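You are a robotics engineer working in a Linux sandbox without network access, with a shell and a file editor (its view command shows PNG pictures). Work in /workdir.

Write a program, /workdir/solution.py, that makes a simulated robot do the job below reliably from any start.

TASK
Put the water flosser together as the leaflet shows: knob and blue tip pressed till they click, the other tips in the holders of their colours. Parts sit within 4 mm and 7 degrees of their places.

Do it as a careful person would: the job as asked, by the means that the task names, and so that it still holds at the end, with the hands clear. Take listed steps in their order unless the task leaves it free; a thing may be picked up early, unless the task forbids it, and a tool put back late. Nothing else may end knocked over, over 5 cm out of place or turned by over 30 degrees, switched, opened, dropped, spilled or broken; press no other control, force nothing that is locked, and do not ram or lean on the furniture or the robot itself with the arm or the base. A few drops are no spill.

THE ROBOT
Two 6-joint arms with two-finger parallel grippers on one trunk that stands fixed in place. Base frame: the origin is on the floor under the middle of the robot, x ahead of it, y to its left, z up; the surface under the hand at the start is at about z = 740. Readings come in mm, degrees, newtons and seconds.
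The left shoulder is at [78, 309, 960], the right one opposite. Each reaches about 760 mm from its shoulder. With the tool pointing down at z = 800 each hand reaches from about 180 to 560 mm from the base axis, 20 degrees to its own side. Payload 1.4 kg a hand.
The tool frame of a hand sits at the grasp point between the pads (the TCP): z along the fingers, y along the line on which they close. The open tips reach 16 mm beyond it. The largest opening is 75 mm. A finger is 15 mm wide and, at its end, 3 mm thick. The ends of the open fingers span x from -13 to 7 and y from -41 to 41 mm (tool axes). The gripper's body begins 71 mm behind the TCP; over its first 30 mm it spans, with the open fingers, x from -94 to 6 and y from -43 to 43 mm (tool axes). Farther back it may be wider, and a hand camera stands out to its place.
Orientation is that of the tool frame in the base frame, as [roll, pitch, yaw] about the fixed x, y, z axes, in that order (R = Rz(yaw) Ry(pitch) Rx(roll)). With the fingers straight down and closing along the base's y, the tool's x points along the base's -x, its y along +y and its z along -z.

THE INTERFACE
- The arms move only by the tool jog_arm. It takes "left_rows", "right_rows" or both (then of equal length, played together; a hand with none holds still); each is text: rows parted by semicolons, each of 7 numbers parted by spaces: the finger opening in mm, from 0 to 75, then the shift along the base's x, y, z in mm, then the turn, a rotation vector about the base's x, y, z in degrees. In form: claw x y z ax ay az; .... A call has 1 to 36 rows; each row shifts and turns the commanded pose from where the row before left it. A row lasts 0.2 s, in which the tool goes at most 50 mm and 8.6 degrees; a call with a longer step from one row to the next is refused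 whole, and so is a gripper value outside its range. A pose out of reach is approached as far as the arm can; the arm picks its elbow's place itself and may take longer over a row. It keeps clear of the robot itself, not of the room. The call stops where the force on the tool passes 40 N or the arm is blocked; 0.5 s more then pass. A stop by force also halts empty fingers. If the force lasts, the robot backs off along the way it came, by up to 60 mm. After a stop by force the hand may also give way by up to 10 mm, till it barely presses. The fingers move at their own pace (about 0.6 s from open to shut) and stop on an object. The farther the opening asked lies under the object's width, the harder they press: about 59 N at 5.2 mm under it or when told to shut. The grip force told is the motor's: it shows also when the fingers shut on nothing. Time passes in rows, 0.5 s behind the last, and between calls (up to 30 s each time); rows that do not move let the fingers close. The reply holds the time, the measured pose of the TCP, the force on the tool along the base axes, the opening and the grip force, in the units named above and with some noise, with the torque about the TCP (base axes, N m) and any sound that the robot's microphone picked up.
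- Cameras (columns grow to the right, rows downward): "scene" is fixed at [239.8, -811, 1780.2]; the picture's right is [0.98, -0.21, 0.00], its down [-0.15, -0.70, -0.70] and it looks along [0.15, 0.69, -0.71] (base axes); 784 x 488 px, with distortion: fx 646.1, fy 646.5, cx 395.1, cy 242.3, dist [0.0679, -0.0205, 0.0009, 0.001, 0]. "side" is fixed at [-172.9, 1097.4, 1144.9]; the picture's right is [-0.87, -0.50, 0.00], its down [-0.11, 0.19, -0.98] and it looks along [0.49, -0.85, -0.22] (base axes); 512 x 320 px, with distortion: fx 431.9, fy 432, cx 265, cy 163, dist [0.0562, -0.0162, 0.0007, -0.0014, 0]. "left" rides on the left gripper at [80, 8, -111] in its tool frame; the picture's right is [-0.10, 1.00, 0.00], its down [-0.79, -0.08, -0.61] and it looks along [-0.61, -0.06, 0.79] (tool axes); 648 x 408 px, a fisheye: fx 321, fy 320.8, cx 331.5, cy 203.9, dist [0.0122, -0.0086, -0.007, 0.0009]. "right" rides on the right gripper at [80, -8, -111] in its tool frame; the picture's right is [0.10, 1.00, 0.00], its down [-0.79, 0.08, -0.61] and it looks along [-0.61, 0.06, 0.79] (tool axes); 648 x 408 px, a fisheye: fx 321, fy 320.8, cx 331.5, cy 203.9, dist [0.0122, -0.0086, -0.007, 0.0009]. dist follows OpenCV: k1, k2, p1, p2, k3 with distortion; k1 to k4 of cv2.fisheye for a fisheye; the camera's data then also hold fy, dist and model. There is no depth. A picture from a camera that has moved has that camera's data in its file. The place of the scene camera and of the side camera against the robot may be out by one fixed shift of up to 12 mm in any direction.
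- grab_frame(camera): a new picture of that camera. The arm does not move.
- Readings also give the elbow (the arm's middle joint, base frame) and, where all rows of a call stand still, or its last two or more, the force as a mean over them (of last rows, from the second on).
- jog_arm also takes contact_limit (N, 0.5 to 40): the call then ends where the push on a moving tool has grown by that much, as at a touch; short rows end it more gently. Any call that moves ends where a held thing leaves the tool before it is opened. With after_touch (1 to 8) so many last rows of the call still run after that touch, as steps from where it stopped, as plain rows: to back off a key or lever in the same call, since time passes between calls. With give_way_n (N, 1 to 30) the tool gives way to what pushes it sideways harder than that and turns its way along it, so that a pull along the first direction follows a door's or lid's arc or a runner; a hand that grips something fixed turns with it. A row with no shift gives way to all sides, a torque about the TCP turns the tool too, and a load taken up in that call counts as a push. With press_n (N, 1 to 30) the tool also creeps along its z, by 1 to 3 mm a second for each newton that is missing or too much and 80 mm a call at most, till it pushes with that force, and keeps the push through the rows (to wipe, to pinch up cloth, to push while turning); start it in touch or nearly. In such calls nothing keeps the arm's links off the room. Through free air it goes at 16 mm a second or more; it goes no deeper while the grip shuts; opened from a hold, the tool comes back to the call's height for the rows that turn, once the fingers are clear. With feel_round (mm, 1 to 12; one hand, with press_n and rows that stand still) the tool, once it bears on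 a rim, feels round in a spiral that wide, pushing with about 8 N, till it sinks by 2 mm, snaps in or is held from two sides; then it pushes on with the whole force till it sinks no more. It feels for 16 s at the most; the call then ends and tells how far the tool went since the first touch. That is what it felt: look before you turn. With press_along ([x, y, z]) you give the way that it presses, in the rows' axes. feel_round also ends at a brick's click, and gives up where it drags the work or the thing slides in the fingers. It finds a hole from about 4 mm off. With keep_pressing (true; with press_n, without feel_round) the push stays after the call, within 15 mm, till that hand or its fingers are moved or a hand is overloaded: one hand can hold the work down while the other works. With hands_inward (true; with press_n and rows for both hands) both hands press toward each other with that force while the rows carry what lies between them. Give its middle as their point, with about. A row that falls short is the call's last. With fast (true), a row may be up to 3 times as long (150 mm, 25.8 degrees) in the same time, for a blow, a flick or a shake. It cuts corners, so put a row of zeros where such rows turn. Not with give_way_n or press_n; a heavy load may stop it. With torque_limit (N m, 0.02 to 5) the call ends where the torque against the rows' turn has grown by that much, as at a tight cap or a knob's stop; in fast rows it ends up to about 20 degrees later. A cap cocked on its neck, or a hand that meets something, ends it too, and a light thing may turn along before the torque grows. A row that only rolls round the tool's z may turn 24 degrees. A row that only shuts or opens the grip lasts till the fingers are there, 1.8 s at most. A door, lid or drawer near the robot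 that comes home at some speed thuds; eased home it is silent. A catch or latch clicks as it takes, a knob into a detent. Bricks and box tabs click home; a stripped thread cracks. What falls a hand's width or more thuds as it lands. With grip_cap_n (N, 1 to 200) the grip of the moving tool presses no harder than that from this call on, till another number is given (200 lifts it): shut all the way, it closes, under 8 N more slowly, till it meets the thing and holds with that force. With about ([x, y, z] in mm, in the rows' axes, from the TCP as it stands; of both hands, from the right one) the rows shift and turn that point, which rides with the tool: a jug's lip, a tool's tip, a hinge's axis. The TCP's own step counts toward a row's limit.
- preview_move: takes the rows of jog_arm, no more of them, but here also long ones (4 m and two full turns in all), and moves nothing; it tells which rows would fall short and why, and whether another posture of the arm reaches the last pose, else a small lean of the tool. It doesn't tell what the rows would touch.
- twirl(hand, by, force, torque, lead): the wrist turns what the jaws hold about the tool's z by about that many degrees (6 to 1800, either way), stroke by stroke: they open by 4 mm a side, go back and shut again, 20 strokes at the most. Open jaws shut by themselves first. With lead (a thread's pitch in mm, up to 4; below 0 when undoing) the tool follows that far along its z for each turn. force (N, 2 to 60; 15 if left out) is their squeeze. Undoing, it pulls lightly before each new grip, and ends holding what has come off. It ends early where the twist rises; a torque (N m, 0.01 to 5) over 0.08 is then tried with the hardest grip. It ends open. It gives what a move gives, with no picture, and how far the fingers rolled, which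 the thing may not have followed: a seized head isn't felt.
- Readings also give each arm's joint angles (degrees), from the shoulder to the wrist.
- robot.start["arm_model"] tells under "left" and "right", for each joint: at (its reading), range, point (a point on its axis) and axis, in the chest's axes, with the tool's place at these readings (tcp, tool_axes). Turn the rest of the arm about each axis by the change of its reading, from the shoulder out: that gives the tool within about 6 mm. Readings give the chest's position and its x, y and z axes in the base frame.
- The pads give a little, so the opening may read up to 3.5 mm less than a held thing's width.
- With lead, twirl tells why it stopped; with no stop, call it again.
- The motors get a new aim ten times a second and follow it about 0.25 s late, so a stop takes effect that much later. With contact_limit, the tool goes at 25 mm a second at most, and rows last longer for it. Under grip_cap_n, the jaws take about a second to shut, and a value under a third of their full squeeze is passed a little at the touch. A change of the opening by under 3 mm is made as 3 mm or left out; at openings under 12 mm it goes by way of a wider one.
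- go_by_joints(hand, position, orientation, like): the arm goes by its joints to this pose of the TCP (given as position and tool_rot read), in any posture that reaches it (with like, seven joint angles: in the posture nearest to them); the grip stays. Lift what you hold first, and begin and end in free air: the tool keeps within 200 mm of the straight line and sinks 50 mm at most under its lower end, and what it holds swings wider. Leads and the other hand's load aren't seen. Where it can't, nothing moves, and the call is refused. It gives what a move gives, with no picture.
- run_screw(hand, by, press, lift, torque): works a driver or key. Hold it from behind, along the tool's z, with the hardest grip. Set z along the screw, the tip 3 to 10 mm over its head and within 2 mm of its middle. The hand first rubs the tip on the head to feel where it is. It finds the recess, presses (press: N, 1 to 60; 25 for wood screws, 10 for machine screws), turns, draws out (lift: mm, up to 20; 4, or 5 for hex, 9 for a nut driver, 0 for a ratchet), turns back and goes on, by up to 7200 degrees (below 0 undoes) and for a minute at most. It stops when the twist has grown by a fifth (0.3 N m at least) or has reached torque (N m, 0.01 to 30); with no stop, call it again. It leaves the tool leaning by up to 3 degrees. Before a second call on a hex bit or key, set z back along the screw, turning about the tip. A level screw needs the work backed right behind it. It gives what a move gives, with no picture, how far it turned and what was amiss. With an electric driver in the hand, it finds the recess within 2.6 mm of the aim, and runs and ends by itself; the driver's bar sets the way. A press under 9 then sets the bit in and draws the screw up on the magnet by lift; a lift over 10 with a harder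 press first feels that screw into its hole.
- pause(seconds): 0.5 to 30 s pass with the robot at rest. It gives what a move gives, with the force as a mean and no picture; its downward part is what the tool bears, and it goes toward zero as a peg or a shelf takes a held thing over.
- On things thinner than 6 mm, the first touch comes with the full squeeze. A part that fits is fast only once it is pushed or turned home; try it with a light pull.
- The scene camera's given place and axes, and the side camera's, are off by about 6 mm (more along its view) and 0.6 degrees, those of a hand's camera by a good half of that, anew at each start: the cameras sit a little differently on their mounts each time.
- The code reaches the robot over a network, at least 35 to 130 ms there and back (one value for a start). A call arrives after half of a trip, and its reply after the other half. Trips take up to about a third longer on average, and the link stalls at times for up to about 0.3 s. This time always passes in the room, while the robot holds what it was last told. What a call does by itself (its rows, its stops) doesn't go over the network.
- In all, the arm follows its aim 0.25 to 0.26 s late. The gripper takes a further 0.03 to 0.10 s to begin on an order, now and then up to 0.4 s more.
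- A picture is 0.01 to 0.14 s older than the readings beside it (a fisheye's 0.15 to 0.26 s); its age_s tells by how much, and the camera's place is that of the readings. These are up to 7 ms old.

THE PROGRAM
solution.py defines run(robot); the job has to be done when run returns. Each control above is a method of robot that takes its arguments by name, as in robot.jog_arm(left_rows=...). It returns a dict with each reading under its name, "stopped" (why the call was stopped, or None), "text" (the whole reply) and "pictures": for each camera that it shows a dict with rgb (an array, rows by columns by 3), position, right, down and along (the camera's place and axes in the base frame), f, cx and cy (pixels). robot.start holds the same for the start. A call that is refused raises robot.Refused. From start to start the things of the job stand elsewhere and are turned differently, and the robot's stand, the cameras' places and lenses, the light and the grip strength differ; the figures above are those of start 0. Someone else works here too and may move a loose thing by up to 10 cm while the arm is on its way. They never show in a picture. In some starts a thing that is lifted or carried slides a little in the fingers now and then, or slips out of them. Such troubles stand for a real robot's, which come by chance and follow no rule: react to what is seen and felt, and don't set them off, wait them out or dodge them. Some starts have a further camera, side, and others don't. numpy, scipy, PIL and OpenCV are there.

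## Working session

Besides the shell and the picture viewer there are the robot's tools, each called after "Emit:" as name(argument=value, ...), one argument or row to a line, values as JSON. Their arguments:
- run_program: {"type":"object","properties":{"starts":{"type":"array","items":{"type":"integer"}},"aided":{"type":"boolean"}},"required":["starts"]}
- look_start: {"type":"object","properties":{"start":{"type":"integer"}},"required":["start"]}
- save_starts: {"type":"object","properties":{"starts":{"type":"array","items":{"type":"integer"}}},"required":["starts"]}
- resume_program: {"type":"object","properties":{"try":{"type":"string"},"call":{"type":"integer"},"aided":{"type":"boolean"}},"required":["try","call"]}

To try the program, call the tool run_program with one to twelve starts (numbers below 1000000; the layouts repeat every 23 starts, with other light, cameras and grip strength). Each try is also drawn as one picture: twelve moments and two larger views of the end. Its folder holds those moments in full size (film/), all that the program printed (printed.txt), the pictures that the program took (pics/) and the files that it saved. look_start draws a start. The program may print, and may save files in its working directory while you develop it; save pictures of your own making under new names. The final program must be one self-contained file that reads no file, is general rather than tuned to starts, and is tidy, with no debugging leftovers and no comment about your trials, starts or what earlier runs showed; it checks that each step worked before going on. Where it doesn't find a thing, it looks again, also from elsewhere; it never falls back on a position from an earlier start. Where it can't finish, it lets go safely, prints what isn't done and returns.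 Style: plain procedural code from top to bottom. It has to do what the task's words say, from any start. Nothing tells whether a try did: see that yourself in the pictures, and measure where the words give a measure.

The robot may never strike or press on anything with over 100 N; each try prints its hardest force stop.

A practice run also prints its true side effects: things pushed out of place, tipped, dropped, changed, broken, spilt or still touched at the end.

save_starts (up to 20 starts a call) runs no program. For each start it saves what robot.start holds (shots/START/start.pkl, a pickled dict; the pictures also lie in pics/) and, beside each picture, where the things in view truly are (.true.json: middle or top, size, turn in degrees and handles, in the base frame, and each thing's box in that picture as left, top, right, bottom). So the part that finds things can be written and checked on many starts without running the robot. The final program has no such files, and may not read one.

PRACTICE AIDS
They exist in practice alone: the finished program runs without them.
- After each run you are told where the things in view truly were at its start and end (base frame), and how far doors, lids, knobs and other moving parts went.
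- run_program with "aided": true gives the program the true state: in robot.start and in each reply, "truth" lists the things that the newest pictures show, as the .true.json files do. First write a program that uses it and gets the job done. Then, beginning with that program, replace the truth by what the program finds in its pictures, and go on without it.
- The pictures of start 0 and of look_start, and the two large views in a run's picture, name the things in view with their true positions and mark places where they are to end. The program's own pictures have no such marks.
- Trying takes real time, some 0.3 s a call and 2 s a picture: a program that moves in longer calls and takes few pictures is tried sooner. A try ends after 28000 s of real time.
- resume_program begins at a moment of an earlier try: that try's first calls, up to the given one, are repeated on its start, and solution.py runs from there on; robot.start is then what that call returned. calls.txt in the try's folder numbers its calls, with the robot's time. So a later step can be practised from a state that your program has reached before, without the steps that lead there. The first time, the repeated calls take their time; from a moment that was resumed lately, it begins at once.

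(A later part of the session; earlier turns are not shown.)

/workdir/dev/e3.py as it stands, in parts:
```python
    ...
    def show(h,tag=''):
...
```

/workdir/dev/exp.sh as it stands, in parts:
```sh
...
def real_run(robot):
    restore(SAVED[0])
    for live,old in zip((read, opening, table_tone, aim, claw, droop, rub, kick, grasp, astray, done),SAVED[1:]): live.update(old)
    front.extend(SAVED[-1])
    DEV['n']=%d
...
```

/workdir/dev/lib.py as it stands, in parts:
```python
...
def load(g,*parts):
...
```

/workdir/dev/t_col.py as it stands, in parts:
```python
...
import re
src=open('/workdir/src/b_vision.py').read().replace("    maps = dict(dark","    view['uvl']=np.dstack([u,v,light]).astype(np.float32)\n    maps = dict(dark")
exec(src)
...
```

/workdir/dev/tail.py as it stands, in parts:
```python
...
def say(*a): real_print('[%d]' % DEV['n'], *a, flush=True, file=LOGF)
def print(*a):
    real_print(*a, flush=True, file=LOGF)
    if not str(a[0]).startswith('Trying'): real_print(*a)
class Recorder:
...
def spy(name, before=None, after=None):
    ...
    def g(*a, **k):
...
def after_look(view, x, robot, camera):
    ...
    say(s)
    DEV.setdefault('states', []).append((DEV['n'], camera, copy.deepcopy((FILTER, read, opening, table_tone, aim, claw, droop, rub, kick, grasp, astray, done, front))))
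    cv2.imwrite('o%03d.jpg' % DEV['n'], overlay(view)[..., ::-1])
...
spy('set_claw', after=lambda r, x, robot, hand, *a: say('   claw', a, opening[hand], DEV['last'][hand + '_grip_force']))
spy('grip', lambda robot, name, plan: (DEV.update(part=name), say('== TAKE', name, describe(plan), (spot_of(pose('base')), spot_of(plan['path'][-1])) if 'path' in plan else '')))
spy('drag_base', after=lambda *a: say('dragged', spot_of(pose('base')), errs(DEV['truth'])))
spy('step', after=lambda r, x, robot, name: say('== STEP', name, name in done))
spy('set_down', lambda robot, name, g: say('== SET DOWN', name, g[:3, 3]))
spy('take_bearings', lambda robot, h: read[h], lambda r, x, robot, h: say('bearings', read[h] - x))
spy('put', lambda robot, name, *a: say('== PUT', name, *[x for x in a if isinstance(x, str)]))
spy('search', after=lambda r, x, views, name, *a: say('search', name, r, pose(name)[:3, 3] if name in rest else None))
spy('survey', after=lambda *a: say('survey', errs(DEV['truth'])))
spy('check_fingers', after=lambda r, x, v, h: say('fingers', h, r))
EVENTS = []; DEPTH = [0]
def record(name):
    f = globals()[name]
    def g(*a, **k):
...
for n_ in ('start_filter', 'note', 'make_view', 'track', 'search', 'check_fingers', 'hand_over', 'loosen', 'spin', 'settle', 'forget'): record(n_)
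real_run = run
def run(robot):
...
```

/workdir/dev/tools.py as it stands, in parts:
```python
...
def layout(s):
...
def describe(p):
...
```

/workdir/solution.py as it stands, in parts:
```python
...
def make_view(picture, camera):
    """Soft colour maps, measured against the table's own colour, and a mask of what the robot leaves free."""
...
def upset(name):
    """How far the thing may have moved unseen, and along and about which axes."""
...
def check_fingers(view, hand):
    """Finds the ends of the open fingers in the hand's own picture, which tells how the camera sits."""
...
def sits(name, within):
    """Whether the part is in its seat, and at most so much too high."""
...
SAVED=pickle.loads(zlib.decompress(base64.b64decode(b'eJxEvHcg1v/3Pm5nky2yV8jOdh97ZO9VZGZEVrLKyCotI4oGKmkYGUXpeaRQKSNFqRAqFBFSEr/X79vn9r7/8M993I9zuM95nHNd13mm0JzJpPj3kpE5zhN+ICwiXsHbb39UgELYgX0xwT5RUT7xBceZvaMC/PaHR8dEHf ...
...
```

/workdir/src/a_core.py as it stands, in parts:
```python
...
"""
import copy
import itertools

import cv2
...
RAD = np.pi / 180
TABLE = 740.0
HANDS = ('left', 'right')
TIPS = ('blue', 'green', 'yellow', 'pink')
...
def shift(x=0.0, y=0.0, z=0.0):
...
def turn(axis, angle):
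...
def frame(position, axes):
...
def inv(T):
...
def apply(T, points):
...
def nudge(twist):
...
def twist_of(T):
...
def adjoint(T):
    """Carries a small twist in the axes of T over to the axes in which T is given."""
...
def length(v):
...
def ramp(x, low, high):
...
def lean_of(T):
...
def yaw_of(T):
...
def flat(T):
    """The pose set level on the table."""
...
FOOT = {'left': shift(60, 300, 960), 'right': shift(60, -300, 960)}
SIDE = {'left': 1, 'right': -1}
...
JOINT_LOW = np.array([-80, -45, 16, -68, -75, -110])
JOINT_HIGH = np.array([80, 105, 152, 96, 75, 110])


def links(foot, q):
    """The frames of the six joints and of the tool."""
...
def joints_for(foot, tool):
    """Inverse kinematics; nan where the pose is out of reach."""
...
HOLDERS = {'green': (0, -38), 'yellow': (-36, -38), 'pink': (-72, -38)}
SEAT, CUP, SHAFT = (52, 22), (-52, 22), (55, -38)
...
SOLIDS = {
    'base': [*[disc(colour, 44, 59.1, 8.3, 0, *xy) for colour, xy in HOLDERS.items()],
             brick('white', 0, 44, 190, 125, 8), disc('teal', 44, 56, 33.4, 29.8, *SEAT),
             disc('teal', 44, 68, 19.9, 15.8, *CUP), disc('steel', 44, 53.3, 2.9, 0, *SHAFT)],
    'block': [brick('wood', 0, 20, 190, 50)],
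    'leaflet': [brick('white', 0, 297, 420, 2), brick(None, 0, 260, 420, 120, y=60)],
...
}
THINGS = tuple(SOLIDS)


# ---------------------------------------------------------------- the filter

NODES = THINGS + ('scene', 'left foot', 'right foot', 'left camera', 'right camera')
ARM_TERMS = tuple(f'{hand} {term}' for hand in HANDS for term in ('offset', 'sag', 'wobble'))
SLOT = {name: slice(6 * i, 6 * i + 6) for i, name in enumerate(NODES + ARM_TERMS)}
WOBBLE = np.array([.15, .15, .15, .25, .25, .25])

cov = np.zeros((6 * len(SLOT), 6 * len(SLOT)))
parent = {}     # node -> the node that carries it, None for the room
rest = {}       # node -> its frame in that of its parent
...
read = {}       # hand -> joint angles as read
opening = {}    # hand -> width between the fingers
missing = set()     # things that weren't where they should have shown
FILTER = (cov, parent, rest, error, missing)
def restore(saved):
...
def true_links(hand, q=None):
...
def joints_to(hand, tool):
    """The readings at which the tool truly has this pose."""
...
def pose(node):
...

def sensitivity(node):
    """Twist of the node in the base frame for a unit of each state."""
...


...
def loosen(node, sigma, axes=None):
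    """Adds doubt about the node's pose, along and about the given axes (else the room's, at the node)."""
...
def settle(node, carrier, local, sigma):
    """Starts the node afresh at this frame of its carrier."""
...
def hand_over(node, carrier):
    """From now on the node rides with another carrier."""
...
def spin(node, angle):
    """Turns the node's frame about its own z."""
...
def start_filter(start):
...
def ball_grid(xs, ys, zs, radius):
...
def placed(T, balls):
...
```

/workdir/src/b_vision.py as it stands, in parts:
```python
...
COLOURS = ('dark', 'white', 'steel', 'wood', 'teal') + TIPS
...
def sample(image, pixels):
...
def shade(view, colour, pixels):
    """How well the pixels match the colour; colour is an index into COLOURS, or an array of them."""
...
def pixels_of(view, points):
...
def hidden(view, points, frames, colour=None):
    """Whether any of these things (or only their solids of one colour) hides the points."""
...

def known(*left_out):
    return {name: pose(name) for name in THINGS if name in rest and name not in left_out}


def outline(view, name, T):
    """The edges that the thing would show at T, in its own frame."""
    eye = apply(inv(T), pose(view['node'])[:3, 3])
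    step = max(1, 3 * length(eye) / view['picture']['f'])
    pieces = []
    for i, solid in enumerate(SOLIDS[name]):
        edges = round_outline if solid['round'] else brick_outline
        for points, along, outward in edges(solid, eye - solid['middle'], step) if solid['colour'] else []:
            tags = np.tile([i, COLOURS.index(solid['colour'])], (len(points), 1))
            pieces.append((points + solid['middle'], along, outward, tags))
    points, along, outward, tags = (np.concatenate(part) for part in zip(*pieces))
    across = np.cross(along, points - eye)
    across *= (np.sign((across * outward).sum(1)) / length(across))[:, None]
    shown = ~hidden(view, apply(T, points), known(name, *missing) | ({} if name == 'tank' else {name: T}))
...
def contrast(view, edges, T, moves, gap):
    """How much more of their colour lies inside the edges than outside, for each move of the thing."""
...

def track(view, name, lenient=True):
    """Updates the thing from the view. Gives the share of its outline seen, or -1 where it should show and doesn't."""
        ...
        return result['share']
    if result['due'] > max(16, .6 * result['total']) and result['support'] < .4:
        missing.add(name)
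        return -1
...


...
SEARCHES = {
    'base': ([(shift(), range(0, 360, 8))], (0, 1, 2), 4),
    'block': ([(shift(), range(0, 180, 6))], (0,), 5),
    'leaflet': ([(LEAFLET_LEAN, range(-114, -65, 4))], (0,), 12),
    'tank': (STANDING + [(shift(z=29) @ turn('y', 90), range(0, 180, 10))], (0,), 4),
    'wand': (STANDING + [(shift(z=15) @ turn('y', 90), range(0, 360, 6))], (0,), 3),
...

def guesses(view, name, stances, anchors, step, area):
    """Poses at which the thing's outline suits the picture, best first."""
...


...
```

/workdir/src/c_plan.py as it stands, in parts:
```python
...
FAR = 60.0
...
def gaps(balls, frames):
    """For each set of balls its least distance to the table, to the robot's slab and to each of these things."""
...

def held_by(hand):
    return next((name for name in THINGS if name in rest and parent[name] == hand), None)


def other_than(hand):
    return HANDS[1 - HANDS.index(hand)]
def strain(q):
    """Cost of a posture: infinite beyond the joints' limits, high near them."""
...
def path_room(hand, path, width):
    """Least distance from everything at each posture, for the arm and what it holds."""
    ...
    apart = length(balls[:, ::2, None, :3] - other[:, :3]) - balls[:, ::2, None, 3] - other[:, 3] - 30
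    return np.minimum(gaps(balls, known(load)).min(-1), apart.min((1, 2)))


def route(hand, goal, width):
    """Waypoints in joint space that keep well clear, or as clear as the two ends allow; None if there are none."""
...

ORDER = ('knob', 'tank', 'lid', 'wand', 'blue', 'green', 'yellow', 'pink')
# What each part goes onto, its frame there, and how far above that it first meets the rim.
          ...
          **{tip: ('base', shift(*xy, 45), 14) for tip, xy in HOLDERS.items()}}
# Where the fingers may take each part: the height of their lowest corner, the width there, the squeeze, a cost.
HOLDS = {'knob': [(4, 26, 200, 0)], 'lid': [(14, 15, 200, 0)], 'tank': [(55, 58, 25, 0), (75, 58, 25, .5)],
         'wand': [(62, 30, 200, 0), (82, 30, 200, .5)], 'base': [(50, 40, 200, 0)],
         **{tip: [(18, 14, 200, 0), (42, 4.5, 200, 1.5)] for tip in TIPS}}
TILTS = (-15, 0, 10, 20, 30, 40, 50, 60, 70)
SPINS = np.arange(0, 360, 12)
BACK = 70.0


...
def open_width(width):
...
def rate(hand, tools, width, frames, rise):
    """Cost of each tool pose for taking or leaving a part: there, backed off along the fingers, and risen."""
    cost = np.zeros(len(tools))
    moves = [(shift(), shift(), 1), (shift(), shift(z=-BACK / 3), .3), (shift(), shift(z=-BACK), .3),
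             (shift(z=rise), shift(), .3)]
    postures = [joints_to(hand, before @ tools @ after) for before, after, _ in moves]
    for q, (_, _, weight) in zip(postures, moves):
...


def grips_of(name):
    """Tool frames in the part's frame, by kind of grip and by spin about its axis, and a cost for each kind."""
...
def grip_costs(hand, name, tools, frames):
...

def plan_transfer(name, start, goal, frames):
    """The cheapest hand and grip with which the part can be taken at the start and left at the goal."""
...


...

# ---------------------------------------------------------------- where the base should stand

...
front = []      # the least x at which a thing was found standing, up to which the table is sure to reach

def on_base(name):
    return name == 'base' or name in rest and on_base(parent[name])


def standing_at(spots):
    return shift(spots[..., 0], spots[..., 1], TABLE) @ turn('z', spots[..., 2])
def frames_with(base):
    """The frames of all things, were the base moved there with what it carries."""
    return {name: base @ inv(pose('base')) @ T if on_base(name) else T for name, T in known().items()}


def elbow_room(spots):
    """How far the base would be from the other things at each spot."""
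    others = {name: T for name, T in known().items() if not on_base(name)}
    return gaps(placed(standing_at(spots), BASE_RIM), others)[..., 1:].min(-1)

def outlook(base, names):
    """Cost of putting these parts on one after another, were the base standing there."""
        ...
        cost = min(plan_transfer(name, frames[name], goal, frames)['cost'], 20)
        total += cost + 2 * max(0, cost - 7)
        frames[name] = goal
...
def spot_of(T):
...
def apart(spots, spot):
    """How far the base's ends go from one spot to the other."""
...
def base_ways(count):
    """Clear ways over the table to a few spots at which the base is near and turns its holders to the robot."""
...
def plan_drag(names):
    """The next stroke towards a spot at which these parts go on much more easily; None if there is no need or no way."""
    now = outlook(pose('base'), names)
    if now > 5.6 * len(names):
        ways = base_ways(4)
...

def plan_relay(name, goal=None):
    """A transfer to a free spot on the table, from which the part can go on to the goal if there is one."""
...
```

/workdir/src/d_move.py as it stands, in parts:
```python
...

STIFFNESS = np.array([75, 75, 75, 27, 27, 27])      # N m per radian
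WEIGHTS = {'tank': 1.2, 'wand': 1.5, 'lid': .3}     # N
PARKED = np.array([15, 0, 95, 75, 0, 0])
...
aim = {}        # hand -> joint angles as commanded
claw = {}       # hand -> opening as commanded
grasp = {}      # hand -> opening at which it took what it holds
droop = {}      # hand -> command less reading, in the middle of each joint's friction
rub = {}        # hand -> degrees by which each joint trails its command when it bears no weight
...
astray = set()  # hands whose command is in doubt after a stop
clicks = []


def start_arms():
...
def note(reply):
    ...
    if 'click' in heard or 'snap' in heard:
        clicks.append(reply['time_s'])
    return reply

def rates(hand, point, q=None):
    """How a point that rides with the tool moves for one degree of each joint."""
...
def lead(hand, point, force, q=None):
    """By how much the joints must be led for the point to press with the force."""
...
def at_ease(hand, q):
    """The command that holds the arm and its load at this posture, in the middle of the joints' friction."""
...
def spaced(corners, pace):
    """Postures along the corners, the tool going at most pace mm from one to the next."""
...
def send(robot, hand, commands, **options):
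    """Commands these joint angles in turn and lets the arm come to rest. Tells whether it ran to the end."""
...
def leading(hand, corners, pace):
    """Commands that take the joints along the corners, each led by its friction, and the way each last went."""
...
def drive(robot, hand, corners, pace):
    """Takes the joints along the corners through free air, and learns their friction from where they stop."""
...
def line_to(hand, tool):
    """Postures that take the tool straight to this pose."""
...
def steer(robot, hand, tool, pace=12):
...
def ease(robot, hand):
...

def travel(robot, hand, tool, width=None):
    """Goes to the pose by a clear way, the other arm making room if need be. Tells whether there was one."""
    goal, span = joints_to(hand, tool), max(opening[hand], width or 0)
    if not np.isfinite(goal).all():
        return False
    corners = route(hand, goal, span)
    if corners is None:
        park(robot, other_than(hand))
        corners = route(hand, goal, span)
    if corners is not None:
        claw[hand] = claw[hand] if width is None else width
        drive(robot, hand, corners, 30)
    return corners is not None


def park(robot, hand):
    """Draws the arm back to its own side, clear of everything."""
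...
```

```bash
cd /workdir; cp -r src src_v2; python - <<'E'
import re
def sub(path, old, new):
    s=open(path).read(); assert s.count(old)==1,(path,old[:60],s.count(old)); open(path,'w').write(s.replace(old,new))

# ---- core
a='src/a_core.py'
sub(a,"import copy\nimport itertools\n","import collections\nimport copy\nimport itertools\n")
sub(a,"""THINGS = tuple(SOLIDS)
""","""THINGS = tuple(SOLIDS)

ORDER = ('knob', 'tank', 'lid', 'wand', 'blue', 'green', 'yellow', 'pink')
CLICKING = ('knob', 'blue')
# What each part goes onto, its frame there, and how far above that it first meets the rim.
PLACES = {'knob': ('base', shift(*SHAFT, 44), 9.3), 'tank': ('base', shift(*SEAT, 44), 12),
          'lid': ('tank', shift(z=97), 8), 'wand': ('base', shift(*CUP, 44), 24),
          'blue': ('wand', shift(z=105), 14),
          **{tip: ('base', shift(*xy, 45), 14) for tip, xy in HOLDERS.items()}}
""")
sub(a,"""def sensitivity(node):""","""def known(*left_out):
    return {name: pose(name) for name in THINGS if name in rest and name not in left_out}


def rides(node, carrier):
    return node == carrier or node in rest and rides(parent[node], carrier)


def held_by(hand):
    return next((name for name in THINGS if name in rest and parent[name] == hand), None)


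def place_of(name):
    return pose(PLACES[name][0]) @ PLACES[name][1]


def sensitivity(node):""")

# ---- vision
b='src/b_vision.py'
sub(b,"""def known(*left_out):
    return {name: pose(name) for name in THINGS if name in rest and name not in left_out}


""","")
sub(b,"""def track(view, name, lenient=True):""",'''def absent(view, name, edges):
    """Whether much of the thing would lie in plain view, apart from all others, and yet its colour doesn't show."""
    points = apply(pose(name), edges['points'] - 1.5 * edges['across'])
    axes, plain = pose(view['node'])[:3, :2].T, np.ones(len(points), bool)
    for aside in 4 * np.vstack([np.zeros(3), axes, -axes]):
        plain &= sample(view['free'], pixels_of(view, points + aside)) > .5
        plain &= ~hidden(view, points + aside, known(name))
    telling = plain & (edges['colour'] >= COLOURS.index('wood'))
    tinted = telling & (shade(view, edges['colour'], pixels_of(view, points)) > .4)
    return plain.sum() > max(14, .45 * len(points)) and tinted.sum() <= .2 * telling.sum()


def track(view, name, lenient=True):''')
sub(b,"""    if result['due'] > max(16, .6 * result['total']) and result['support'] < .4:
""","""    if result['support'] < .4 and absent(view, name, edges):
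""")
s=open(b).read(); i=s.index("def guesses(")
open(b,'w').write(s[:i]+'''def guesses(view, name, stances, floor):
    """Poses over these points of the floor at which the thing's outline suits the picture, best first."""
    _, anchors, step = SEARCHES[name]
    eye, others, out = pose(view['node'])[:3, 3], known(name, *missing), []
    for (stance, yaws), anchor in itertools.product(stances, anchors):
        solid = SOLIDS[name][anchor]
        spots = floor + [0, 0, apply(stance, solid['middle'])[2]]
        pixels = pixels_of(view, spots)
        spots = spots[shade(view, COLOURS.index(solid['colour']), pixels) * sample(view['free'], pixels) > .5]
        spots = spots[~hidden(view, eye + 2 * (spots - eye), others, solid['colour'])]
        cells = np.unique(spots[:, :2] // (40 * step), axis=0, return_inverse=True)[1].ravel()
        for cell, yaw in itertools.product(np.unique(cells), yaws):
            group = spots[cells == cell]
            centre = group.mean(0)
            T = shift(*centre) @ turn('z', yaw) @ frame([0, 0, 0], stance[:3, :3]) @ shift(*-solid['middle'])
            edges = outline(view, name, T)
            if len(edges['points']) > 10:
                gap = max(.6 * step, 1.5 * length(centre - eye) / view['picture']['f'])
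                scores = contrast(view, edges, T, group - centre, gap)
                out.append((scores.max(), shift(*(group[scores.argmax()] - centre)) @ T))
    return [T for score, T in sorted(out, key=lambda guess: -guess[0]) if score > .15]


def candidates(view, name, fallen):
    """Poses that the thing might have, each with its doubt: near where it was, or anywhere and any way up."""
    stances, _, step = SEARCHES[name]
    floor = np.mgrid[180:1000:step, -620:620:step, TABLE:TABLE + 1].reshape(3, -1).T
    H = adjoint(inv(shift(500, 0, TABLE))) @ sensitivity(view['node'])
    far, lean = step + np.sqrt(np.trace((H @ cov @ H.T)[:3, :3])), 1.5 if name in TIPS else .2
    if name in rest and not fallen:
        floor = floor[length(floor[:, :2] - pose(name)[:2, 3]) < 230]
    poses = guesses(view, name, stances[:1], floor)[:4]
    out = [(T, [far, far, .3, lean, lean, 6]) for T in poses]
    if fallen and name in PLACES and {'base', PLACES[name][0]} <= set(rest):
        floor[:, 2] += 44 * (np.abs(apply(inv(pose('base')), floor)[:, :2]) < [95, 62]).all(1)
        out += [(T, [far, far, 2, 4, 4, 6]) for T in guesses(view, name, stances, floor)[:4]]
        out.append((place_of(name), [2, 2, 3, 2, 2, 1]))
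    return out


def try_place(views, name, T, sigma):
    """Supposes the thing at T and tells how far the views bear that out; nothing unless the first one does."""
    settle(name, None, T, sigma)
    score = track(views[0], name, False)
    if score < .35:
        return 0
    score += sum(max(-.6, track(view, name, False)) for view in views[1:])
    return score * (.8 if lean_of(T) > 45 else 1)


def search(views, name, fallen=False):
    """Looks for the thing in the views and takes the place that they bear out best. Tells whether there was one."""
    before = best = copy.deepcopy(FILTER)
    top = .45
    for view in views:
        for T, sigma in candidates(view, name, fallen):
            score = try_place([view] + [other for other in views if other is not view], name, T, sigma)
            if score > top:
                top, best = score, copy.deepcopy(FILTER)
            restore(before)
    restore(best)
    if best is not before:
        missing.discard(name)
    return best is not before
''')

# ---- plan
c='src/c_plan.py'
sub(c,"""def held_by(hand):
    return next((name for name in THINGS if name in rest and parent[name] == hand), None)


""","")
sub(c,"""    return np.minimum(gaps(balls, known(load)).min(-1), apart.min((1, 2)))
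""","""    others = {name: T for name, T in known().items() if not rides(name, hand)}
    return np.minimum(gaps(balls, others).min(-1), apart.min((1, 2)))
""")
s=open(c).read(); i=s.index("ORDER = ("); j=s.index("# Where the fingers may take")
open(c,'w').write(s[:i]+s[j:])
sub(c,"""TILTS = (-15, 0, 10, 20, 30, 40, 50, 60, 70)
SPINS = np.arange(0, 360, 12)
BACK = 70.0
""","""TILTS = (-15, 0, 10, 20, 30, 40, 50, 60, 70, 90)
SPINS = np.arange(0, 360, 12)
BACK = 70.0
tried = []      # hands and tool poses that haven't yet put the present part in its place
""")
sub(c,"""    cost = np.zeros(len(tools))
""","""    cost = np.zeros(len(tools))
    for T in (T for user, T in tried if user == hand):
        cost += 2.5 * ramp(length(tools[:, :3, 3] - T[:3, 3]) + length(tools[:, :3, 2] - T[:3, 2]) / RAD, 40, 12)
""")
s=open(c).read(); i=s.index("def plan_transfer("); j=s.index("# ---------------------------------------------------------------- where the base")
open(c,'w').write(s[:i]+'''def softness(hand, tools):
    """Cost of the arm's give under a downward push at each tool pose."""
    joints = links(FOOT[hand], joints_for(FOOT[hand], tools))
    give = sum(length((tools - joints[i])[..., :2, 3]) ** 2 / STIFFNESS[i] / 1000 for i in (1, 2, 3))
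    return 1.2 * np.fmax(0, give - 4.3)


def plan_transfer(name, start, goal, frames):
    """The cheapest hand and grip with which the part can be taken at the start and left at the goal."""
    grips, liking = grips_of(name)
    others = {other: T for other, T in frames.items() if not rides(other, name)}
    best = dict(cost=np.inf)
    for hand in HANDS:
        taking = grip_costs(hand, name, start @ grips, {**frames, name: start})
        if np.isfinite(taking).any():
            leaving = grip_costs(hand, name, goal @ grips, others) + (name in CLICKING) * softness(hand, goal @ grips)
            costs = taking.min(1) + leaving.min(1) + liking
            kind = costs.argmin()
            if costs[kind] < best['cost']:
                best = dict(cost=costs[kind], hand=hand, grip=grips[kind, taking[kind].argmin()],
                            hold=HOLDS[name][kind // len(TILTS)])
    return best


'''+s[j:])
sub(c,"""def on_base(name):
    return name == 'base' or name in rest and on_base(parent[name])


""","")
sub(c,"if on_base(name) else T for","if rides(name, 'base') else T for")
sub(c,"if not on_base(name)}","if not rides(name, 'base')}")
sub('src/d_move.py',"STIFFNESS = np.array([75, 75, 75, 27, 27, 27])      # N m per radian\n","")
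sub(a,"JOINT_HIGH = np.array([80, 105, 152, 96, 75, 110])\n","JOINT_HIGH = np.array([80, 105, 152, 96, 75, 110])\nSTIFFNESS = np.array([75, 75, 75, 27, 27, 27])      # N m per radian\n")
E
cat > dev/t_costs.py <<'E'
from lib import *
load(globals(),'a','b','c')
for s in map(int,sys.argv[1:]) if sys.argv[1:] else range(23):
    layout(s); t=time.time(); front[:]=[min(pose(n)[0,3] for n in THINGS)]; o='%2d %s'%(s,spot_of(pose('base')).astype(int))
    now=outlook(pose('base'),ORDER); ways=base_ways(4); o+=' now %.0f '%now+' '.join('%s%.0f'%(w[-1].astype(int),outlook(standing_at(w[-1]),ORDER)) for w in ways[:2])
    for i,n in enumerate(ORDER):
        pl=describe(plan_transfer(n,pose(n),place_of(n),known())); settle(n,PLACES[n][0],PLACES[n][1],[.5]*6)
        o+='|'+pl
    print(' '.join(o.split()),'%.0fs'%(time.time()-t),flush=True)
E
cd dev; (python t_costs.py $(seq 0 11) > /tmp/c1.txt &  python t_costs.py $(seq 12 22) > /tmp/c2.txt; wait); cat /tmp/c1.txt /tmp/c2.txt
```

```text
0 [337 338 83] now 31 [360 220 -70]28 [ 340 240 -110]29|L 4/30: 4.0|L55/20: 1.2|L14/50: 6.3|L62/30: 1.7|L42/20: 4.3|L42/10: 3.9|L42/10: 5.1|L42/ 0: 4.4 8s
1 [659 -39 89] now 239 [560 -20 -90]32 [ 540 -60 -120]37| -- |R55/50: 2.1|L14/50: 3.9|L62/60: 3.1| -- | -- | -- | -- 6s
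2 [598 -21 149] now 126 [ 460 0 -110]28 [500 -20 -80]27|L 4/30: 6.4|R55/40: 1.5|R14/30: 3.2|L82/60: 4.1|R42/50: 8.8|L42/50: 6.6| -- | -- 8s
3 [480 22 111] now 40 [460 0 -90]27 [ 460 0 -130]29|R 4/40: 7.8|R55/40: 1.6|R14/30: 3.0|L62/30: 1.2|L42/30: 4.9|L42/20: 3.5|L42/30: 7.2|R18/40: 7.8 7s
4 [626 20 93] now 142 [540 60 -80]26 [ 540 0 -100]28|L 4/50: 9.8|L55/40: 1.5|R14/50: 4.1|R62/40: 1.5|L42/50: 9.2| -- | -- |R42/60: 9.4 9s
5 [423 122 159] now 27 [ 440 120 -100]27 [440 100 -60]26|L 4/30: 5.4|R55/20: 1.2|R14/30: 3.0|L62/20: 1.2|L42/30: 3.8|L42/20: 3.7|L42/10: 4.3|L42/10: 4.4 9s
6 [538 86 -58] now 30 [520 60 -90]29 [480 60 -60]27|L 4/30: 5.2|L55/40: 1.5|R14/50: 3.8|L62/20: 1.2|L42/30: 4.7|L42/20: 3.6|L42/30: 5.0|L42/40: 4.6 10s
7 [ 522 42 -118] now 32 [500 60 -90]29 [500 20 -60]29|R 4/50: 6.4|R55/30: 1.3|R14/30: 3.0|L62/50: 2.5|L42/40: 6.0|L42/30: 3.5|L42/40: 4.6|L42/40: 4.6 7s
8 [ 520 23 -139] now 39 [480 0 -80]27 [ 500 20 -120]30|L 4/20: 4.0|R55/20: 1.2|R14/30: 3.0|L62/30: 1.3|L42/40: 8.8|L42/20: 3.7|L42/30: 7.1|L42/30: 5.8 9s
9 [336 -26 109] now 27 [400 20 -70]26 [ 420 -40 -100]25|R 4/10: 4.4|L55/30: 1.2|R14/30: 3.0|L62/20: 1.2|L42/30: 3.9|L42/20: 3.4|L42/10: 4.5|L42/20: 5.2 9s
10 [634 -6 -72] now 38 [520 -20 -60]26 [ 540 0 -120]29|R 4/30: 6.6|R55/50: 2.2|R14/50: 4.4|L62/40: 1.8|L42/50: 8.5|L42/40: 3.8|L42/40: 3.9|L42/40: 3.8 8s
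11 [630 131 -85] now 43 [580 160 -80]35 [600 80 -80]38|R 4/50: 9.9|L55/50: 2.1|L14/50: 3.9|L62/40: 1.6|L42/40: 7.4|L42/30: 3.5|L42/40: 4.3|L42/40: 4.2 7s
12 [500 66 -39] now 32 [480 80 -80]32 [480 60 -40]31|L 4/40: 6.2|L55/30: 1.2|L14/50: 6.3|L62/40: 1.6|L42/30: 4.3|L42/20: 4.2|L42/30: 4.4|L42/30: 4.2 7s
13 [497 94 105] now 32 [480 80 -90]27 [440 80 -60]26|L 4/30: 4.0|R55/40: 1.5|L14/40: 3.5|L62/30: 1.2|L42/30: 4.5|L42/20: 3.4|L42/20: 6.3|R18/50: 7.2 8s
14 [ 420 -138 49] now 32 [520 0 -90]28 [ 500 -40 -120]30|R 4/40: 5.0|R55/20: 1.2|R14/20: 3.0|L62/30: 1.2|R42/30: 5.0|R42/20: 4.9|R18/40: 7.1|R42/30: 4.6 10s
15 [521 -63 169] now 154 [ 460 -60 -100]30 [420 0 -60]27|R 4/20: 4.2|L55/30: 1.3|R14/20: 3.0|L82/50: 3.6| -- |L42/30: 4.0| -- | -- 9s
16 [493 4 95] now 78 [480 -20 -60]28 [ 460 0 -120]28|L 4/30: 4.6|L55/30: 1.3|R14/30: 3.0|L62/30: 1.2|L42/30: 5.6|L42/30: 6.1| -- |R18/50: 8.2 7s
17 [591 93 -93] now 36 [520 100 -50]29 [560 100 -80]33|L 4/30: 5.2|L75/70: 6.3|L14/50: 3.9|L62/30: 1.3|L42/40: 6.5|L42/30: 3.6|L42/40: 4.5|L42/40: 4.2 7s
18 [510 74 178] now 34 [460 60 -90]26 [460 60 -50]26|L 4/20: 4.0|R55/30: 1.3|R14/30: 3.0|L82/50: 2.3|L42/40: 6.1|L42/30: 3.6|L42/20: 4.5|L42/30: 7.8 7s
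19 [616 -1 115] now 178 [ 500 100 -100]27 [520 100 -60]26|L 4/40: 8.0|L55/30: 1.3|L14/40: 3.3|L82/50: 2.5|L42/60:12.2| -- | -- | -- 8s
20 [569 129 -91] now 28 [ 520 60 -100]27 [ 520 140 -100]27|L 4/20: 4.1|L55/40: 1.6|R14/50: 4.0|L62/30: 1.2|L42/30: 5.3|L42/30: 3.5|L42/40: 4.4|L42/40: 4.4 9s
21 [558 144 179] now 35 [480 120 -90]26 [ 540 140 -110]28|L 4/20: 4.1|L55/20: 1.2|L14/30: 3.0|L62/40: 1.7|L42/40: 6.4|L42/30: 3.7|L42/20: 5.6|L42/30: 7.8 7s
22 [ 532 123 -166] now 31 [480 60 -70]25 [ 480 100 -100]26|L 4/40: 4.4|R55/30: 1.3|L14/30: 3.0|L62/30: 1.2|L42/40: 6.3|L42/20: 3.6|L42/20: 4.7|L42/20: 6.1 7s
```

```bash
cd /workdir; python - <<'E'
def sub(path, old, new):
    s=open(path).read(); assert s.count(old)==1,(path,old[:60],s.count(old)); open(path,'w').write(s.replace(old,new))
c='src/c_plan.py'
sub(c,"total += cost + 2 * max(0, cost - 7)","total += cost + 2 * max(0, cost - 5.5)")
sub(c,"if now > 5.6 * len(names):","if now > 3.7 * len(names) + 2:")
sub(c,'''def softness(hand, tools):''','''def ways_to_leave(name, goal):
    """Turns and slight leans that the held part may have at the goal, and what each costs."""
    hand, tool = parent[name], inv(rest[name])
    leans = np.array([nudge(np.r_[0, 0, 0, angle * tool[:3, 1]]) for angle in (0, -5, 5)])
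    attitudes = (turn('z', np.arange(0, 360, 6)) @ leans[:, None]).reshape(-1, 4, 4)
    others = {other: T for other, T in known().items() if not rides(other, name)}
    costs = rate(hand, goal @ attitudes @ tool, open_width(grasp[hand] + 1), others, 40)
    return attitudes, costs + np.repeat([0, 4, 4], 60)


def softness(hand, tools):''')
s=open(c).read(); i=s.index("def plan_relay(")
open(c,'w').write(s[:i]+'''def plan_relay(name):
    """A transfer of the part, held or not, to a free spot on the table from which it can go on to its place."""
    spots = np.mgrid[front[0]:front[0] + 241:30, -300:301:30, 0:1].reshape(3, -1).T
    others = {other: T for other, T in known().items() if not rides(other, name)}
    room = gaps(placed(standing_at(spots), ball_grid([0], [0], [20], 0)) - [0, 0, 0, -60], others)[:, 1:].min(-1)
    merit = length(spots - [440, pose(name)[1, 3] / 3, 0]) + 8 * (FAR - room)
    stances = [shift()]
    if name in TIPS:
        stances = turn('z', np.arange(0, 360, 45)) @ SEARCHES[name][0][1][0] @ shift(z=-22)
    best = dict(cost=np.inf, total=np.inf)
    for _ in range(3 if name in TIPS else 8):
        spot = spots[merit.argmin()]
        merit[length(spots - spot) < 70] = np.inf
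        for T in standing_at(spot) @ np.array(stances):
            if parent[name] in HANDS:
                plan = dict(cost=ways_to_leave(name, T)[1].min())
            else:
                plan = plan_transfer(name, pose(name), T, known())
            if plan['cost'] < best['total']:
                total = plan['cost'] + min(40, plan_transfer(name, T, place_of(name), known())['cost'])
                best = dict(plan, total=total, goal=T) if total < best['total'] else best
    return best
''')
sub(c,"placed(standing_at(spots), ball_grid([0], [0], [20], 0)) - [0, 0, 0, -60]","placed(standing_at(spots), ball_grid([0], [0], [20], 60))")

d='src/d_move.py'
sub(d,"grasp = {}      # hand -> opening at which it took what it holds\n","")
sub('src/a_core.py',"missing = set()     #","grasp = {}      # hand -> width at which it took what it holds\nmissing = set()     #")
sub(d,"clicks = []\n","clicked = set()     # parts that were heard to click into their places\n")
sub(d,"""        clicks.append(reply['time_s'])
""","""        clicked.update(name for name in map(held_by, HANDS) if name in CLICKING)
""")
sub(d,'''def travel(robot, hand, tool, width=None):
    """Goes to the pose by a clear way, the other arm making room if need be. Tells whether there was one."""
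    goal, span = joints_to(hand, tool), max(opening[hand], width or 0)
    if not np.isfinite(goal).all():
        return False
    corners = route(hand, goal, span)
    if corners is None:
        park(robot, other_than(hand))
        corners = route(hand, goal, span)
    if corners is not None:
        claw[hand] = claw[hand] if width is None else width
        drive(robot, hand, corners, 30)
    return corners is not None


def park''','def park')
open(d,'a').write('''

def travel(robot, hand, tools, width=None, room=0):
    """Parks the other arm and goes by a clear way to the first pose with so much room. Tells whether there was one."""
    park(robot, other_than(hand))
    span = max(opening[hand], width or 0)
    for goal in joints_to(hand, np.array(tools)):
        if np.isfinite(goal).all() and path_room(hand, goal[None], span)[0] > room:
            corners = route(hand, goal, span)
            if corners is not None:
                claw[hand] = claw[hand] if width is None else width
                drive(robot, hand, corners, 30)
                return True
    return False
''')
E
cat > src/e_task.py <<'E'


# ---------------------------------------------------------------- looking

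VANTAGES = ((380, 230, 970, -25, 0), (400, 150, 1000, -50, 25), (400, 380, 980, 10, 20), (330, 200, 1000, -65, 0),
            (480, 200, 1020, -20, 20), (280, 300, 960, 0, -15))


def look(robot, camera):
    """Takes a picture and updates everything that it shows."""
    view = make_view(robot.grab_frame(camera=camera)['pictures'][camera], camera)
    view['seen'] = {name: track(view, name) for name in THINGS if name in rest}
    return view


def lacking(names):
    return [name for name in names if name not in rest or name in missing]


def height_of(name):
    return (inv(place_of(name)) @ pose(name))[2, 3]


def entered(name):
    """Whether the part has gone in past the rim of its place."""
    T = inv(place_of(name)) @ pose(name)
    return length(T[:2, 3]) < (10 if name in HOLDERS else 14) and -9 < T[2, 3] < PLACES[name][2] - 3.5 and lean_of(T) < 15


def in_place(name):
    if lacking([name]) or parent[name] != PLACES[name][0]:
        return False
    T = inv(place_of(name)) @ pose(name)
    return name in clicked if name in CLICKING else length(T[:2, 3]) < 4 and T[2, 3] < 3.5 and lean_of(T) < 8


def find(views, name, fallen=False):
    if search(views, name, fallen):
        if name in TIPS and 'block' in rest and lean_of(pose(name)) < 20:
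            spin(name, yaw_of(pose('block')) - yaw_of(pose(name)))
        if name in PLACES and PLACES[name][0] in rest and entered(name):
            hand_over(name, PLACES[name][0])
        else:
            clicked.discard(name)


def look_about(robot, hand):
    """Looks with the hand's camera and the scene's, and finds what stands on the table elsewhere than it did."""
    views = [look(robot, hand), look(robot, 'scene')]
    for name in lacking(THINGS):
        if parent.get(name) is None:
            find(views, name)
    return views


def vantages(robot):
    """Takes the free hands in turn to places from which they see the table, and gives the views from each."""
    for (x, y, z, bearing, tilt), hand in itertools.product(VANTAGES, HANDS):
        tool = shift(x, SIDE[hand] * y, z) @ turn('z', SIDE[hand] * bearing) @ turn('y', 180 - tilt)
        if not held_by(hand) and travel(robot, hand, shift(z=[0, 40, 80]) @ tool, 75, 30):
            views = look_about(robot, hand)
            check_fingers(views[0], hand)
            yield views


def look_round(robot):
    """Looks at the table once with each hand, ready to see that a part in its place sits too high."""
    for name in ORDER:
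        if in_place(name) and name not in CLICKING:
            loosen(name, [0, 0, 1.5, 1, 1, 0])
    list(itertools.islice(vantages(robot), 2))


def survey(robot, names):
    """Looks over the table till these things are found, standing or fallen."""
    for views in vantages(robot):
        for name in lacking(names):
            if parent.get(name) not in HANDS:
                find(views, name, True)
        if not lacking(names):
            return
    unseen = lacking(names)
    missing.difference_update(unseen)
    raise RuntimeError('not seen anywhere: ' + ', '.join(unseen))


# ---------------------------------------------------------------- taking and leaving

def raised(hand, tool, most):
    """The pose raised by as much of this height as the arm reaches."""
    tools = shift(z=np.linspace(most, 0, 8)) @ tool
    return tools[np.argmax(strain(joints_to(hand, tools)) < strain(joints_to(hand, tool)) + 3)]


def check_still(name, before):
    if name in missing or length(twist_of(inv(before) @ pose(name))) > 25:
        raise RuntimeError(f'the {name} was not where it had been')


def approach(robot, name, plan):
    """Brings the open fingers round the part, by sight."""
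    hand, before = plan['hand'], pose(name)

    def backed(distance):
        return pose(name) @ plan['grip'] @ shift(z=-distance)

    tried.append((hand, backed(0)))
    if not travel(robot, hand, [raised(hand, backed(BACK), up) for up in (70, 0)], open_width(plan['hold'][1])):
        raise RuntimeError(f'there was no clear way to the {name}')
    seen = look_about(robot, hand)[0]['seen'][name] > 0
    for distance in (BACK, BACK / 2.2, 0):
        if not seen and not distance:
            missing.add(name)
        check_still(name, before)
        steer(robot, hand, backed(distance))
        seen |= look(robot, hand)['seen'][name] > 0
    for _ in range(3):
        off = np.abs((inv(backed(0)) @ pose(hand))[:3, 3])
        if off[1] < (2 if name == 'base' else .8) and off.max() < (3 if name == 'base' else 2):
            break
        home_in(robot, hand, pose(hand)[:3, 3], backed(0)[:3, 3], .8, 1.5)
        look(robot, hand)


def grip(robot, name, plan):
    """Closes the fingers on the part."""
    hand, (_, width, squeeze, _) = plan['hand'], plan['hold']
    set_claw(robot, hand, 0, squeeze)
    grasp[hand] = opening[hand]
    if abs(opening[hand] - width + 1) > min(3.5, width / 2):
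        loosen(name, *upset(name))
        raise RuntimeError(f'the fingers missed the {name}')
    hand_over(name, hand)
    loosen(name, [.3, 1, .3, 2, .7, 2], pose(hand))
    look(robot, hand)


def lift(robot, name):
    hand = parent[name]
    steer(robot, hand, raised(hand, pose(hand), 40))
    look(robot, hand)


def withdraw(robot, hand):
    """Opens the fingers and backs off along them."""
    if claw[hand] == 0:
        set_claw(robot, hand, open_width(opening[hand] + 1))
    tools = pose(hand) @ shift(z=np.linspace(-BACK, 0, 6))
    steer(robot, hand, tools[np.argmax(np.isfinite(strain(joints_to(hand, tools))))])


def let_go(robot, name, carrier, local, doubt):
    """Leaves the held thing at this frame of its carrier, and looks how it rests."""
    hand = parent[name]
    ease(robot, hand)
    settle(name, carrier, local, doubt)
    withdraw(robot, hand)
    look_about(robot, hand)


def carry(robot, name, goal):
    """Takes the held part over the goal, in the attitude that suits the arm best. Gives that attitude."""
    hand = parent[name]
    attitudes, costs = ways_to_leave(name, goal)
    for i in np.argsort(costs)[:min(4, np.isfinite(costs).sum())]:
        tool = goal @ attitudes[i] @ inv(rest[name])
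        if travel(robot, hand, [raised(hand, shift(z=PLACES[name][2] + 25) @ tool, up) for up in (40, 0)]):
            tried.append((hand, tool))
            look_about(robot, hand)
            return attitudes[i]
    raise RuntimeError(f'there was no clear way for the {name}')


def set_down(robot, name):
    """Leaves the held part at a free spot on the table."""
    hand, plan = parent[name], plan_relay(name)
    if not np.isfinite(plan['cost']):
        raise RuntimeError(f'there was no free spot for the {name}')
    goal = plan['goal'] @ carry(robot, name, plan['goal'])
    for height in (15, 4):
        steer(robot, hand, shift(z=height) @ goal @ inv(rest[name]), 8)
        look(robot, hand)
    send(robot, hand, leading(hand, line_to(hand, shift(z=-6) @ goal @ inv(rest[name])), 3)[0])
    let_go(robot, name, None, plan['goal'], [5, 5, .3, .5, .5, 10])


def drag_base(robot, plan):
    hand = plan['hand']
    approach(robot, 'base', plan)
    grip(robot, 'base', plan)
    tools = plan['path'] @ inv(pose('base')) @ pose(hand)
    postures = joints_to(hand, shift(z=pose(hand)[2, 3] - tools[:, 2, 3]) @ tools)
    if np.isfinite(postures).all():
        send(robot, hand, leading(hand, list(postures[1:]), 10)[0])
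    let_go(robot, 'base', None, flat(pose('base')), [4, 4, .3, .2, .2, 4])


# ---------------------------------------------------------------- putting parts on

TRIALS = ((0, 0), (0, 0), (-1.8, 0), (1.8, 0), (0, 1.6), (0, -1.6), (-3.6, 0), (3.6, 0))


def dipped(hand, point, q, depth):
    """The posture at which the shoulder alone has let the point down by so much; it moves most steadily alone."""
    return q + np.eye(6)[1] * depth / -rates(hand, point, q)[2, 1]


def line_up(robot, name, attitude, aside):
    """Brings the held part to where the shoulder alone would dip it into the mouth of its place. Gives that mouth."""
    hand, rim = parent[name], PLACES[name][2]

    def mouth():
        return shift(*(turn('z', read[hand][0]) @ shift(*aside))[:3, 3]) @ place_of(name) @ shift(z=rim) @ attitude

    for height in (24, 7) if height_of(name) > rim + 25 else (7,):
        q = dipped(hand, mouth()[:3, 3], joints_to(hand, mouth() @ inv(rest[name])), -height)
        if not np.isfinite(q).all():
            raise RuntimeError(f'the place of the {name} was out of reach')
        steer(robot, hand, true_links(hand, q)[-1])
        look(robot, hand if height > 7 else 'scene')
    for last in (False, False, False, True):
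        look(robot, hand)
        point = pose(name)[:3, 3]
        way = rates(hand, point)[:, 1] / -rates(hand, point)[2, 1]
        gap = (point - mouth()[:3, 3])[2]
        if last or length(point + gap * way - mouth()[:3, 3]) < .6 and 2 < gap < 10:
            return mouth()[:3, 3]
        home_in(robot, hand, point, mouth()[:3, 3] - 6 * way, .45, 3)


def insert(robot, name, mouth):
    """Lets the part down through the mouth with a light push. Gives the tool's pose at which it would be home."""
    hand, point, rim = parent[name], pose(name)[:3, 3], PLACES[name][2]
    seat = dipped(hand, point, read[hand], point[2] - mouth[2] + rim)
    if length((true_links(hand, seat)[-1] @ rest[name])[:2, 3] - mouth[:2]) > 2.5:
        entry = dipped(hand, point, read[hand], point[2] - mouth[2] + 4)
        seat = joints_to(hand, shift(z=4 - rim) @ true_links(hand, entry)[-1])
        send(robot, hand, leading(hand, [entry], 3)[0])
    commands = leading(hand, [seat], 3)[0]
    send(robot, hand, commands + spaced([commands[-1], commands[-1] + lead(hand, point, np.array([0, 0, -3]))], 8))
    return true_links(hand, seat)[-1]


def press(robot, name, seat, most):
    """Pushes down harder and harder, and against any drift, till the part has clicked or is home.

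    An arm that is held far off its command for long counts as blocked, so the hard pushes are short ones."""
    hand = parent[name]
    for force in range(6, most + 1, 3):
        if name in clicked or name not in CLICKING and height_of(name) < 1.5 or hand in astray:
            break
        point, q = pose(name)[:3, 3], joints_to(hand, shift(z=max(0, pose(hand)[2, 3] - seat[2, 3])) @ seat)
        drift = (rates(hand, point) @ (read[hand] - q))[:2]
        command = at_ease(hand, q) + lead(hand, point, np.r_[np.clip(-.35 * drift, -2.5, 2.5), -force])
        if length((true_links(hand, command)[-1] - pose(hand))[:3, 3]) < 100:
            send(robot, hand, spaced([aim[hand], command], 12))
        else:
            send(robot, hand, spaced([aim[hand], command, command, aim[hand]], 35))


def jostle(name):
    """Allows that a push on the part has slid the base, or tilted its carrier in its seat."""
    loosen('base', [1.5, 1.5, 0, 0, 0, 1])
    if PLACES[name][0] != 'base':
        loosen(PLACES[name][0], [.3, .3, 0, 2.5, 2.5, 0])


def press_home(robot, name, seat, most):
    """Presses the part that has entered its place all the way in, lets go and sees how it sits."""
    carrier, local, _ = PLACES[name]
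    press(robot, name, seat, 33 if name in CLICKING else most)
    height, doubt = (0, .3) if name in clicked else (max(0, height_of(name)), 2.5)
    local = local @ turn('z', yaw_of(inv(place_of(name)) @ pose(name)))
    jostle(name)
    let_go(robot, name, carrier, local @ shift(z=height), [.7, .7, doubt, 1.5, 1.5, .1])
    if in_place(name):
        settle(name, carrier, local, [.7, .7, .3, .4, .4, .1])
        tried.clear()


def put(robot, name):
    """Puts the held part into its place."""
    hand, carrier = parent[name], PLACES[name][0]
    before = pose(carrier)
    attitude = carry(robot, name, place_of(name))
    for aside in TRIALS:
        check_still(carrier, before)
        seat = insert(robot, name, line_up(robot, name, attitude, aside))
        look(robot, hand)
        if not entered(name):
            press(robot, name, seat, 6)
            jostle(name)
            look(robot, hand)
        if name in clicked or entered(name):
            press_home(robot, name, seat, 12)
            return
        ease(robot, hand)
        steer(robot, hand, shift(z=12) @ pose(hand))
        loosen(name, *upset(name))
    raise RuntimeError(f'the {name} would not go in')


# ---------------------------------------------------------------- the job

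counts = collections.Counter()      # how often each thing has been tried


def once_more(key, most):
    """Counts a try and tells whether it is one of so many in a row; after those, one is left out."""
    counts[key] += 1
    return counts[key] % (most + 1) > 0


def undone():
    """The parts that aren't in their places: one that is held first, then in the leaflet's order."""
    return sorted((name for name in ORDER if not in_place(name)), key=lambda name: parent.get(name) not in HANDS)


def take(robot, name):
    """Takes the part up and brings it to its place, or to where it can be taken better; or presses it home."""
    plan = plan_transfer(name, pose(name), place_of(name), known())
    relay = plan_relay(name) if plan['cost'] > 15 and not entered(name) else dict(total=np.inf)
    plan = relay if relay['total'] < min(plan['cost'], 35) else plan
    if not np.isfinite(plan['cost']):
        tried.clear()
        missing.add(name)
        raise RuntimeError(f'no grip suited the {name}')
    hand = plan['hand']
    approach(robot, name, plan)
    if in_place(name):
        withdraw(robot, hand)
        return
    grip(robot, name, plan)
    if entered(name) and (name in CLICKING or once_more(('press', name), 2)):
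        press_home(robot, name, shift(z=-max(height_of(name), 2)) @ pose(hand), 21)
    else:
        lift(robot, name)
        (set_down if plan is relay else put)(robot, name)


def step(robot, name):
    """Does the next thing that brings the part nearer to its place."""
    carrier, held = PLACES[name][0], parent.get(name) in HANDS
    needed = ['base', carrier] + [name] * (not held)
    if lacking(needed):
        survey(robot, needed)
    elif held and (name in clicked or entered(name)):
        press_home(robot, name, pose(parent[name]), 12)
    elif held:
        ready = carrier == 'base' or in_place(carrier)
        (put if ready and once_more(('put', name), 3) else set_down)(robot, name)
    else:
        free = not rides('wand', 'base') and counts['strokes'] < 8
        stroke = plan_drag([part for part in undone() if part in rest]) if free else None
        if stroke:
            counts.update({'strokes': 1, name: -1})
            drag_base(robot, stroke)
        else:
            take(robot, name)


def recover(robot):
    """Gets the hands out of the way after a mishap."""
    for hand in HANDS:
        name = held_by(hand)
        if name == 'base':
            let_go(robot, name, None, flat(pose(name)), [4, 4, .3, .2, .2, 4])
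        elif path_room(hand, read[hand][None], opening[hand])[0] < 25:
            if not name:
                withdraw(robot, hand)
            elif name not in clicked and not entered(name):
                ease(robot, hand)
                lift(robot, name)


def put_away(robot, hand):
    """Ends with the hand empty and clear of the work."""
    name = held_by(hand)
    if name and (name in clicked or entered(name)):
        press_home(robot, name, pose(hand), 12)
    elif name:
        set_down(robot, name)
    park(robot, hand)


def attempt(robot, action, *arguments):
    """Runs the action and, if it goes wrong, says so and recovers."""
    try:
        for hand in list(astray):
            take_bearings(robot, hand)
        action(robot, *arguments)
    except (RuntimeError, ValueError, robot.Refused) as mishap:
        print('Mishap:', mishap)
        if action is not recover:
            attempt(robot, recover)


def run(robot):
    start_filter(robot.start)
    start_arms()
    views = [make_view(robot.start['pictures'][camera], camera) for camera in ('scene', *HANDS)]
    for hand, view in zip(HANDS, views[1:]):
        check_fingers(view, hand)
    for name in THINGS:
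        find(views, name)
    attempt(robot, look_round)
    if lacking(THINGS):
        attempt(robot, survey, THINGS)
    front.append(min((T[0, 3] for T in known().values()), default=400))
    for _ in range(3):
        while undone() and counts[undone()[0]] < 16:
            counts[undone()[0]] += 1
            attempt(robot, step, undone()[0])
        attempt(robot, look_round)
        if not undone():
            break
    for hand in HANDS * 2:
        attempt(robot, put_away, hand)
    print('Not done: ' + ', '.join(undone()) if undone() else 'The flosser is put together.')
E
python - <<'E'
def sub(path, old, new):
    s=open(path).read(); assert s.count(old)==1,(path,old[:60],s.count(old)); open(path,'w').write(s.replace(old,new))
t='/workdir/dev/tail.py'
sub(t,"copy.deepcopy((FILTER, read, opening, table_tone, aim, claw, droop, rub, kick, grasp, astray, done, front))","copy.deepcopy((FILTER, read, opening, table_tone, aim, claw, droop, rub, kick, grasp, astray, clicked, counts, tried, front))")
sub(t,"startswith('Trying')","startswith('Mishap')")
sub(t,"spy('grip', lambda","spy('approach', lambda")
sub(t,"say('== STEP', name, name in done)","say('== STEP', name, in_place(name))")
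sub(t,"spy('set_down', lambda robot, name, g: say('== SET DOWN', name, g[:3, 3]))","spy('set_down', lambda robot, name: say('== SET DOWN', name))\nspy('look_round', after=lambda *a: say('== ROUND', undone(), ' '.join('%s%s' % (n[:3], (inv(place_of(n)) @ pose(n))[:3, 3]) for n in ORDER if n in rest and parent[n])))")
sub(t,"spy('search', after=lambda r, x, views, name, *a: say('search', name, r, pose(name)[:3, 3] if name in rest else None))","spy('search', lambda views, name, *a: pose(name) if name in rest else None, lambda r, x, views, name, *a: say('search', name, r, (pose(name)[:3, 3], round(lean_of(pose(name)))) if name in rest else None, 'MOVED %.0f' % length((x - pose(name))[:3, 3]) if x is not None and length((x - pose(name))[:3, 3]) > 8 else ''))")
s=open(t).read(); i=s.index("EVENTS = []"); j=s.index("real_run = run")
open(t,'w').write(s[:i]+"EVENTS = []\n"+s[j:])
sub('/workdir/dev/exp.sh',"grasp, astray, done),SAVED[1:]): live.update(old)\n    front.extend(SAVED[-1])","grasp, astray, clicked, counts),SAVED[1:]): live.update(old)\n    front.extend(SAVED[-1]); tried.extend(SAVED[-2])")
E
cat > dev/brief.sh <<'E'
#!/bin/bash
# brief.sh RUN... : one short block a run
for d in $(for r in "$@"; do ls -d /workdir/runs/$(printf %03d ${r%%:*})_start$([[ $r == *:* ]] && echo ${r##*:} || echo "*"); done); do echo "--- $(basename $d)"
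grep -E "== |!!|Mishap|Not done|insert|dragged|survey|MOVED|Error|END|press|bearings|line [0-9]+, in" $d/log.txt | grep -vE "^\[0\] search" | sed -E 's/ +/ /g; s/\[ /[/g; s/ \]/]/g; s/== PUT [a-z]+//; s/^\[[0-9]+\] insert, gap.*/ins/; s/^\[[0-9]+\] press calls ([0-9]+).*/pr\1/; s/^\[[0-9]+\] !! jog_arm None \[.heard: ([a-z ]+).\]/<\1>/; s/^\[[0-9]+\] == STEP [a-z]+ True/OK;/; s/^\[[0-9]+\] == STEP [a-z]+ False/no;/; s/== TAKE //; s/^\[[0-9]+\] *$//; s/array//g; s/; the commanded pose is now the measured one//; s/== ROUND (\[[^]]*\]).*/ROUND\1/; s/ pr0//; s/(base [^(]*)\(.*/\1/' | tr '\n' ' ' | sed -E 's/ +/ /g; s/ pr0//g' | cut -c1-${W:-1500}; echo; done
E
dev/build.sh; python -m pyflakes solution.py 2>&1 | head; awk 'length>120{print FILENAME": "FNR}' src/*.py
```

```text
1848 solution.py
python3.13: No module named pyflakes
src/c_plan.py: 74
src/c_plan.py: 231
src/c_plan.py: 257
src/c_plan.py: 262
src/e_task.py: 27
```

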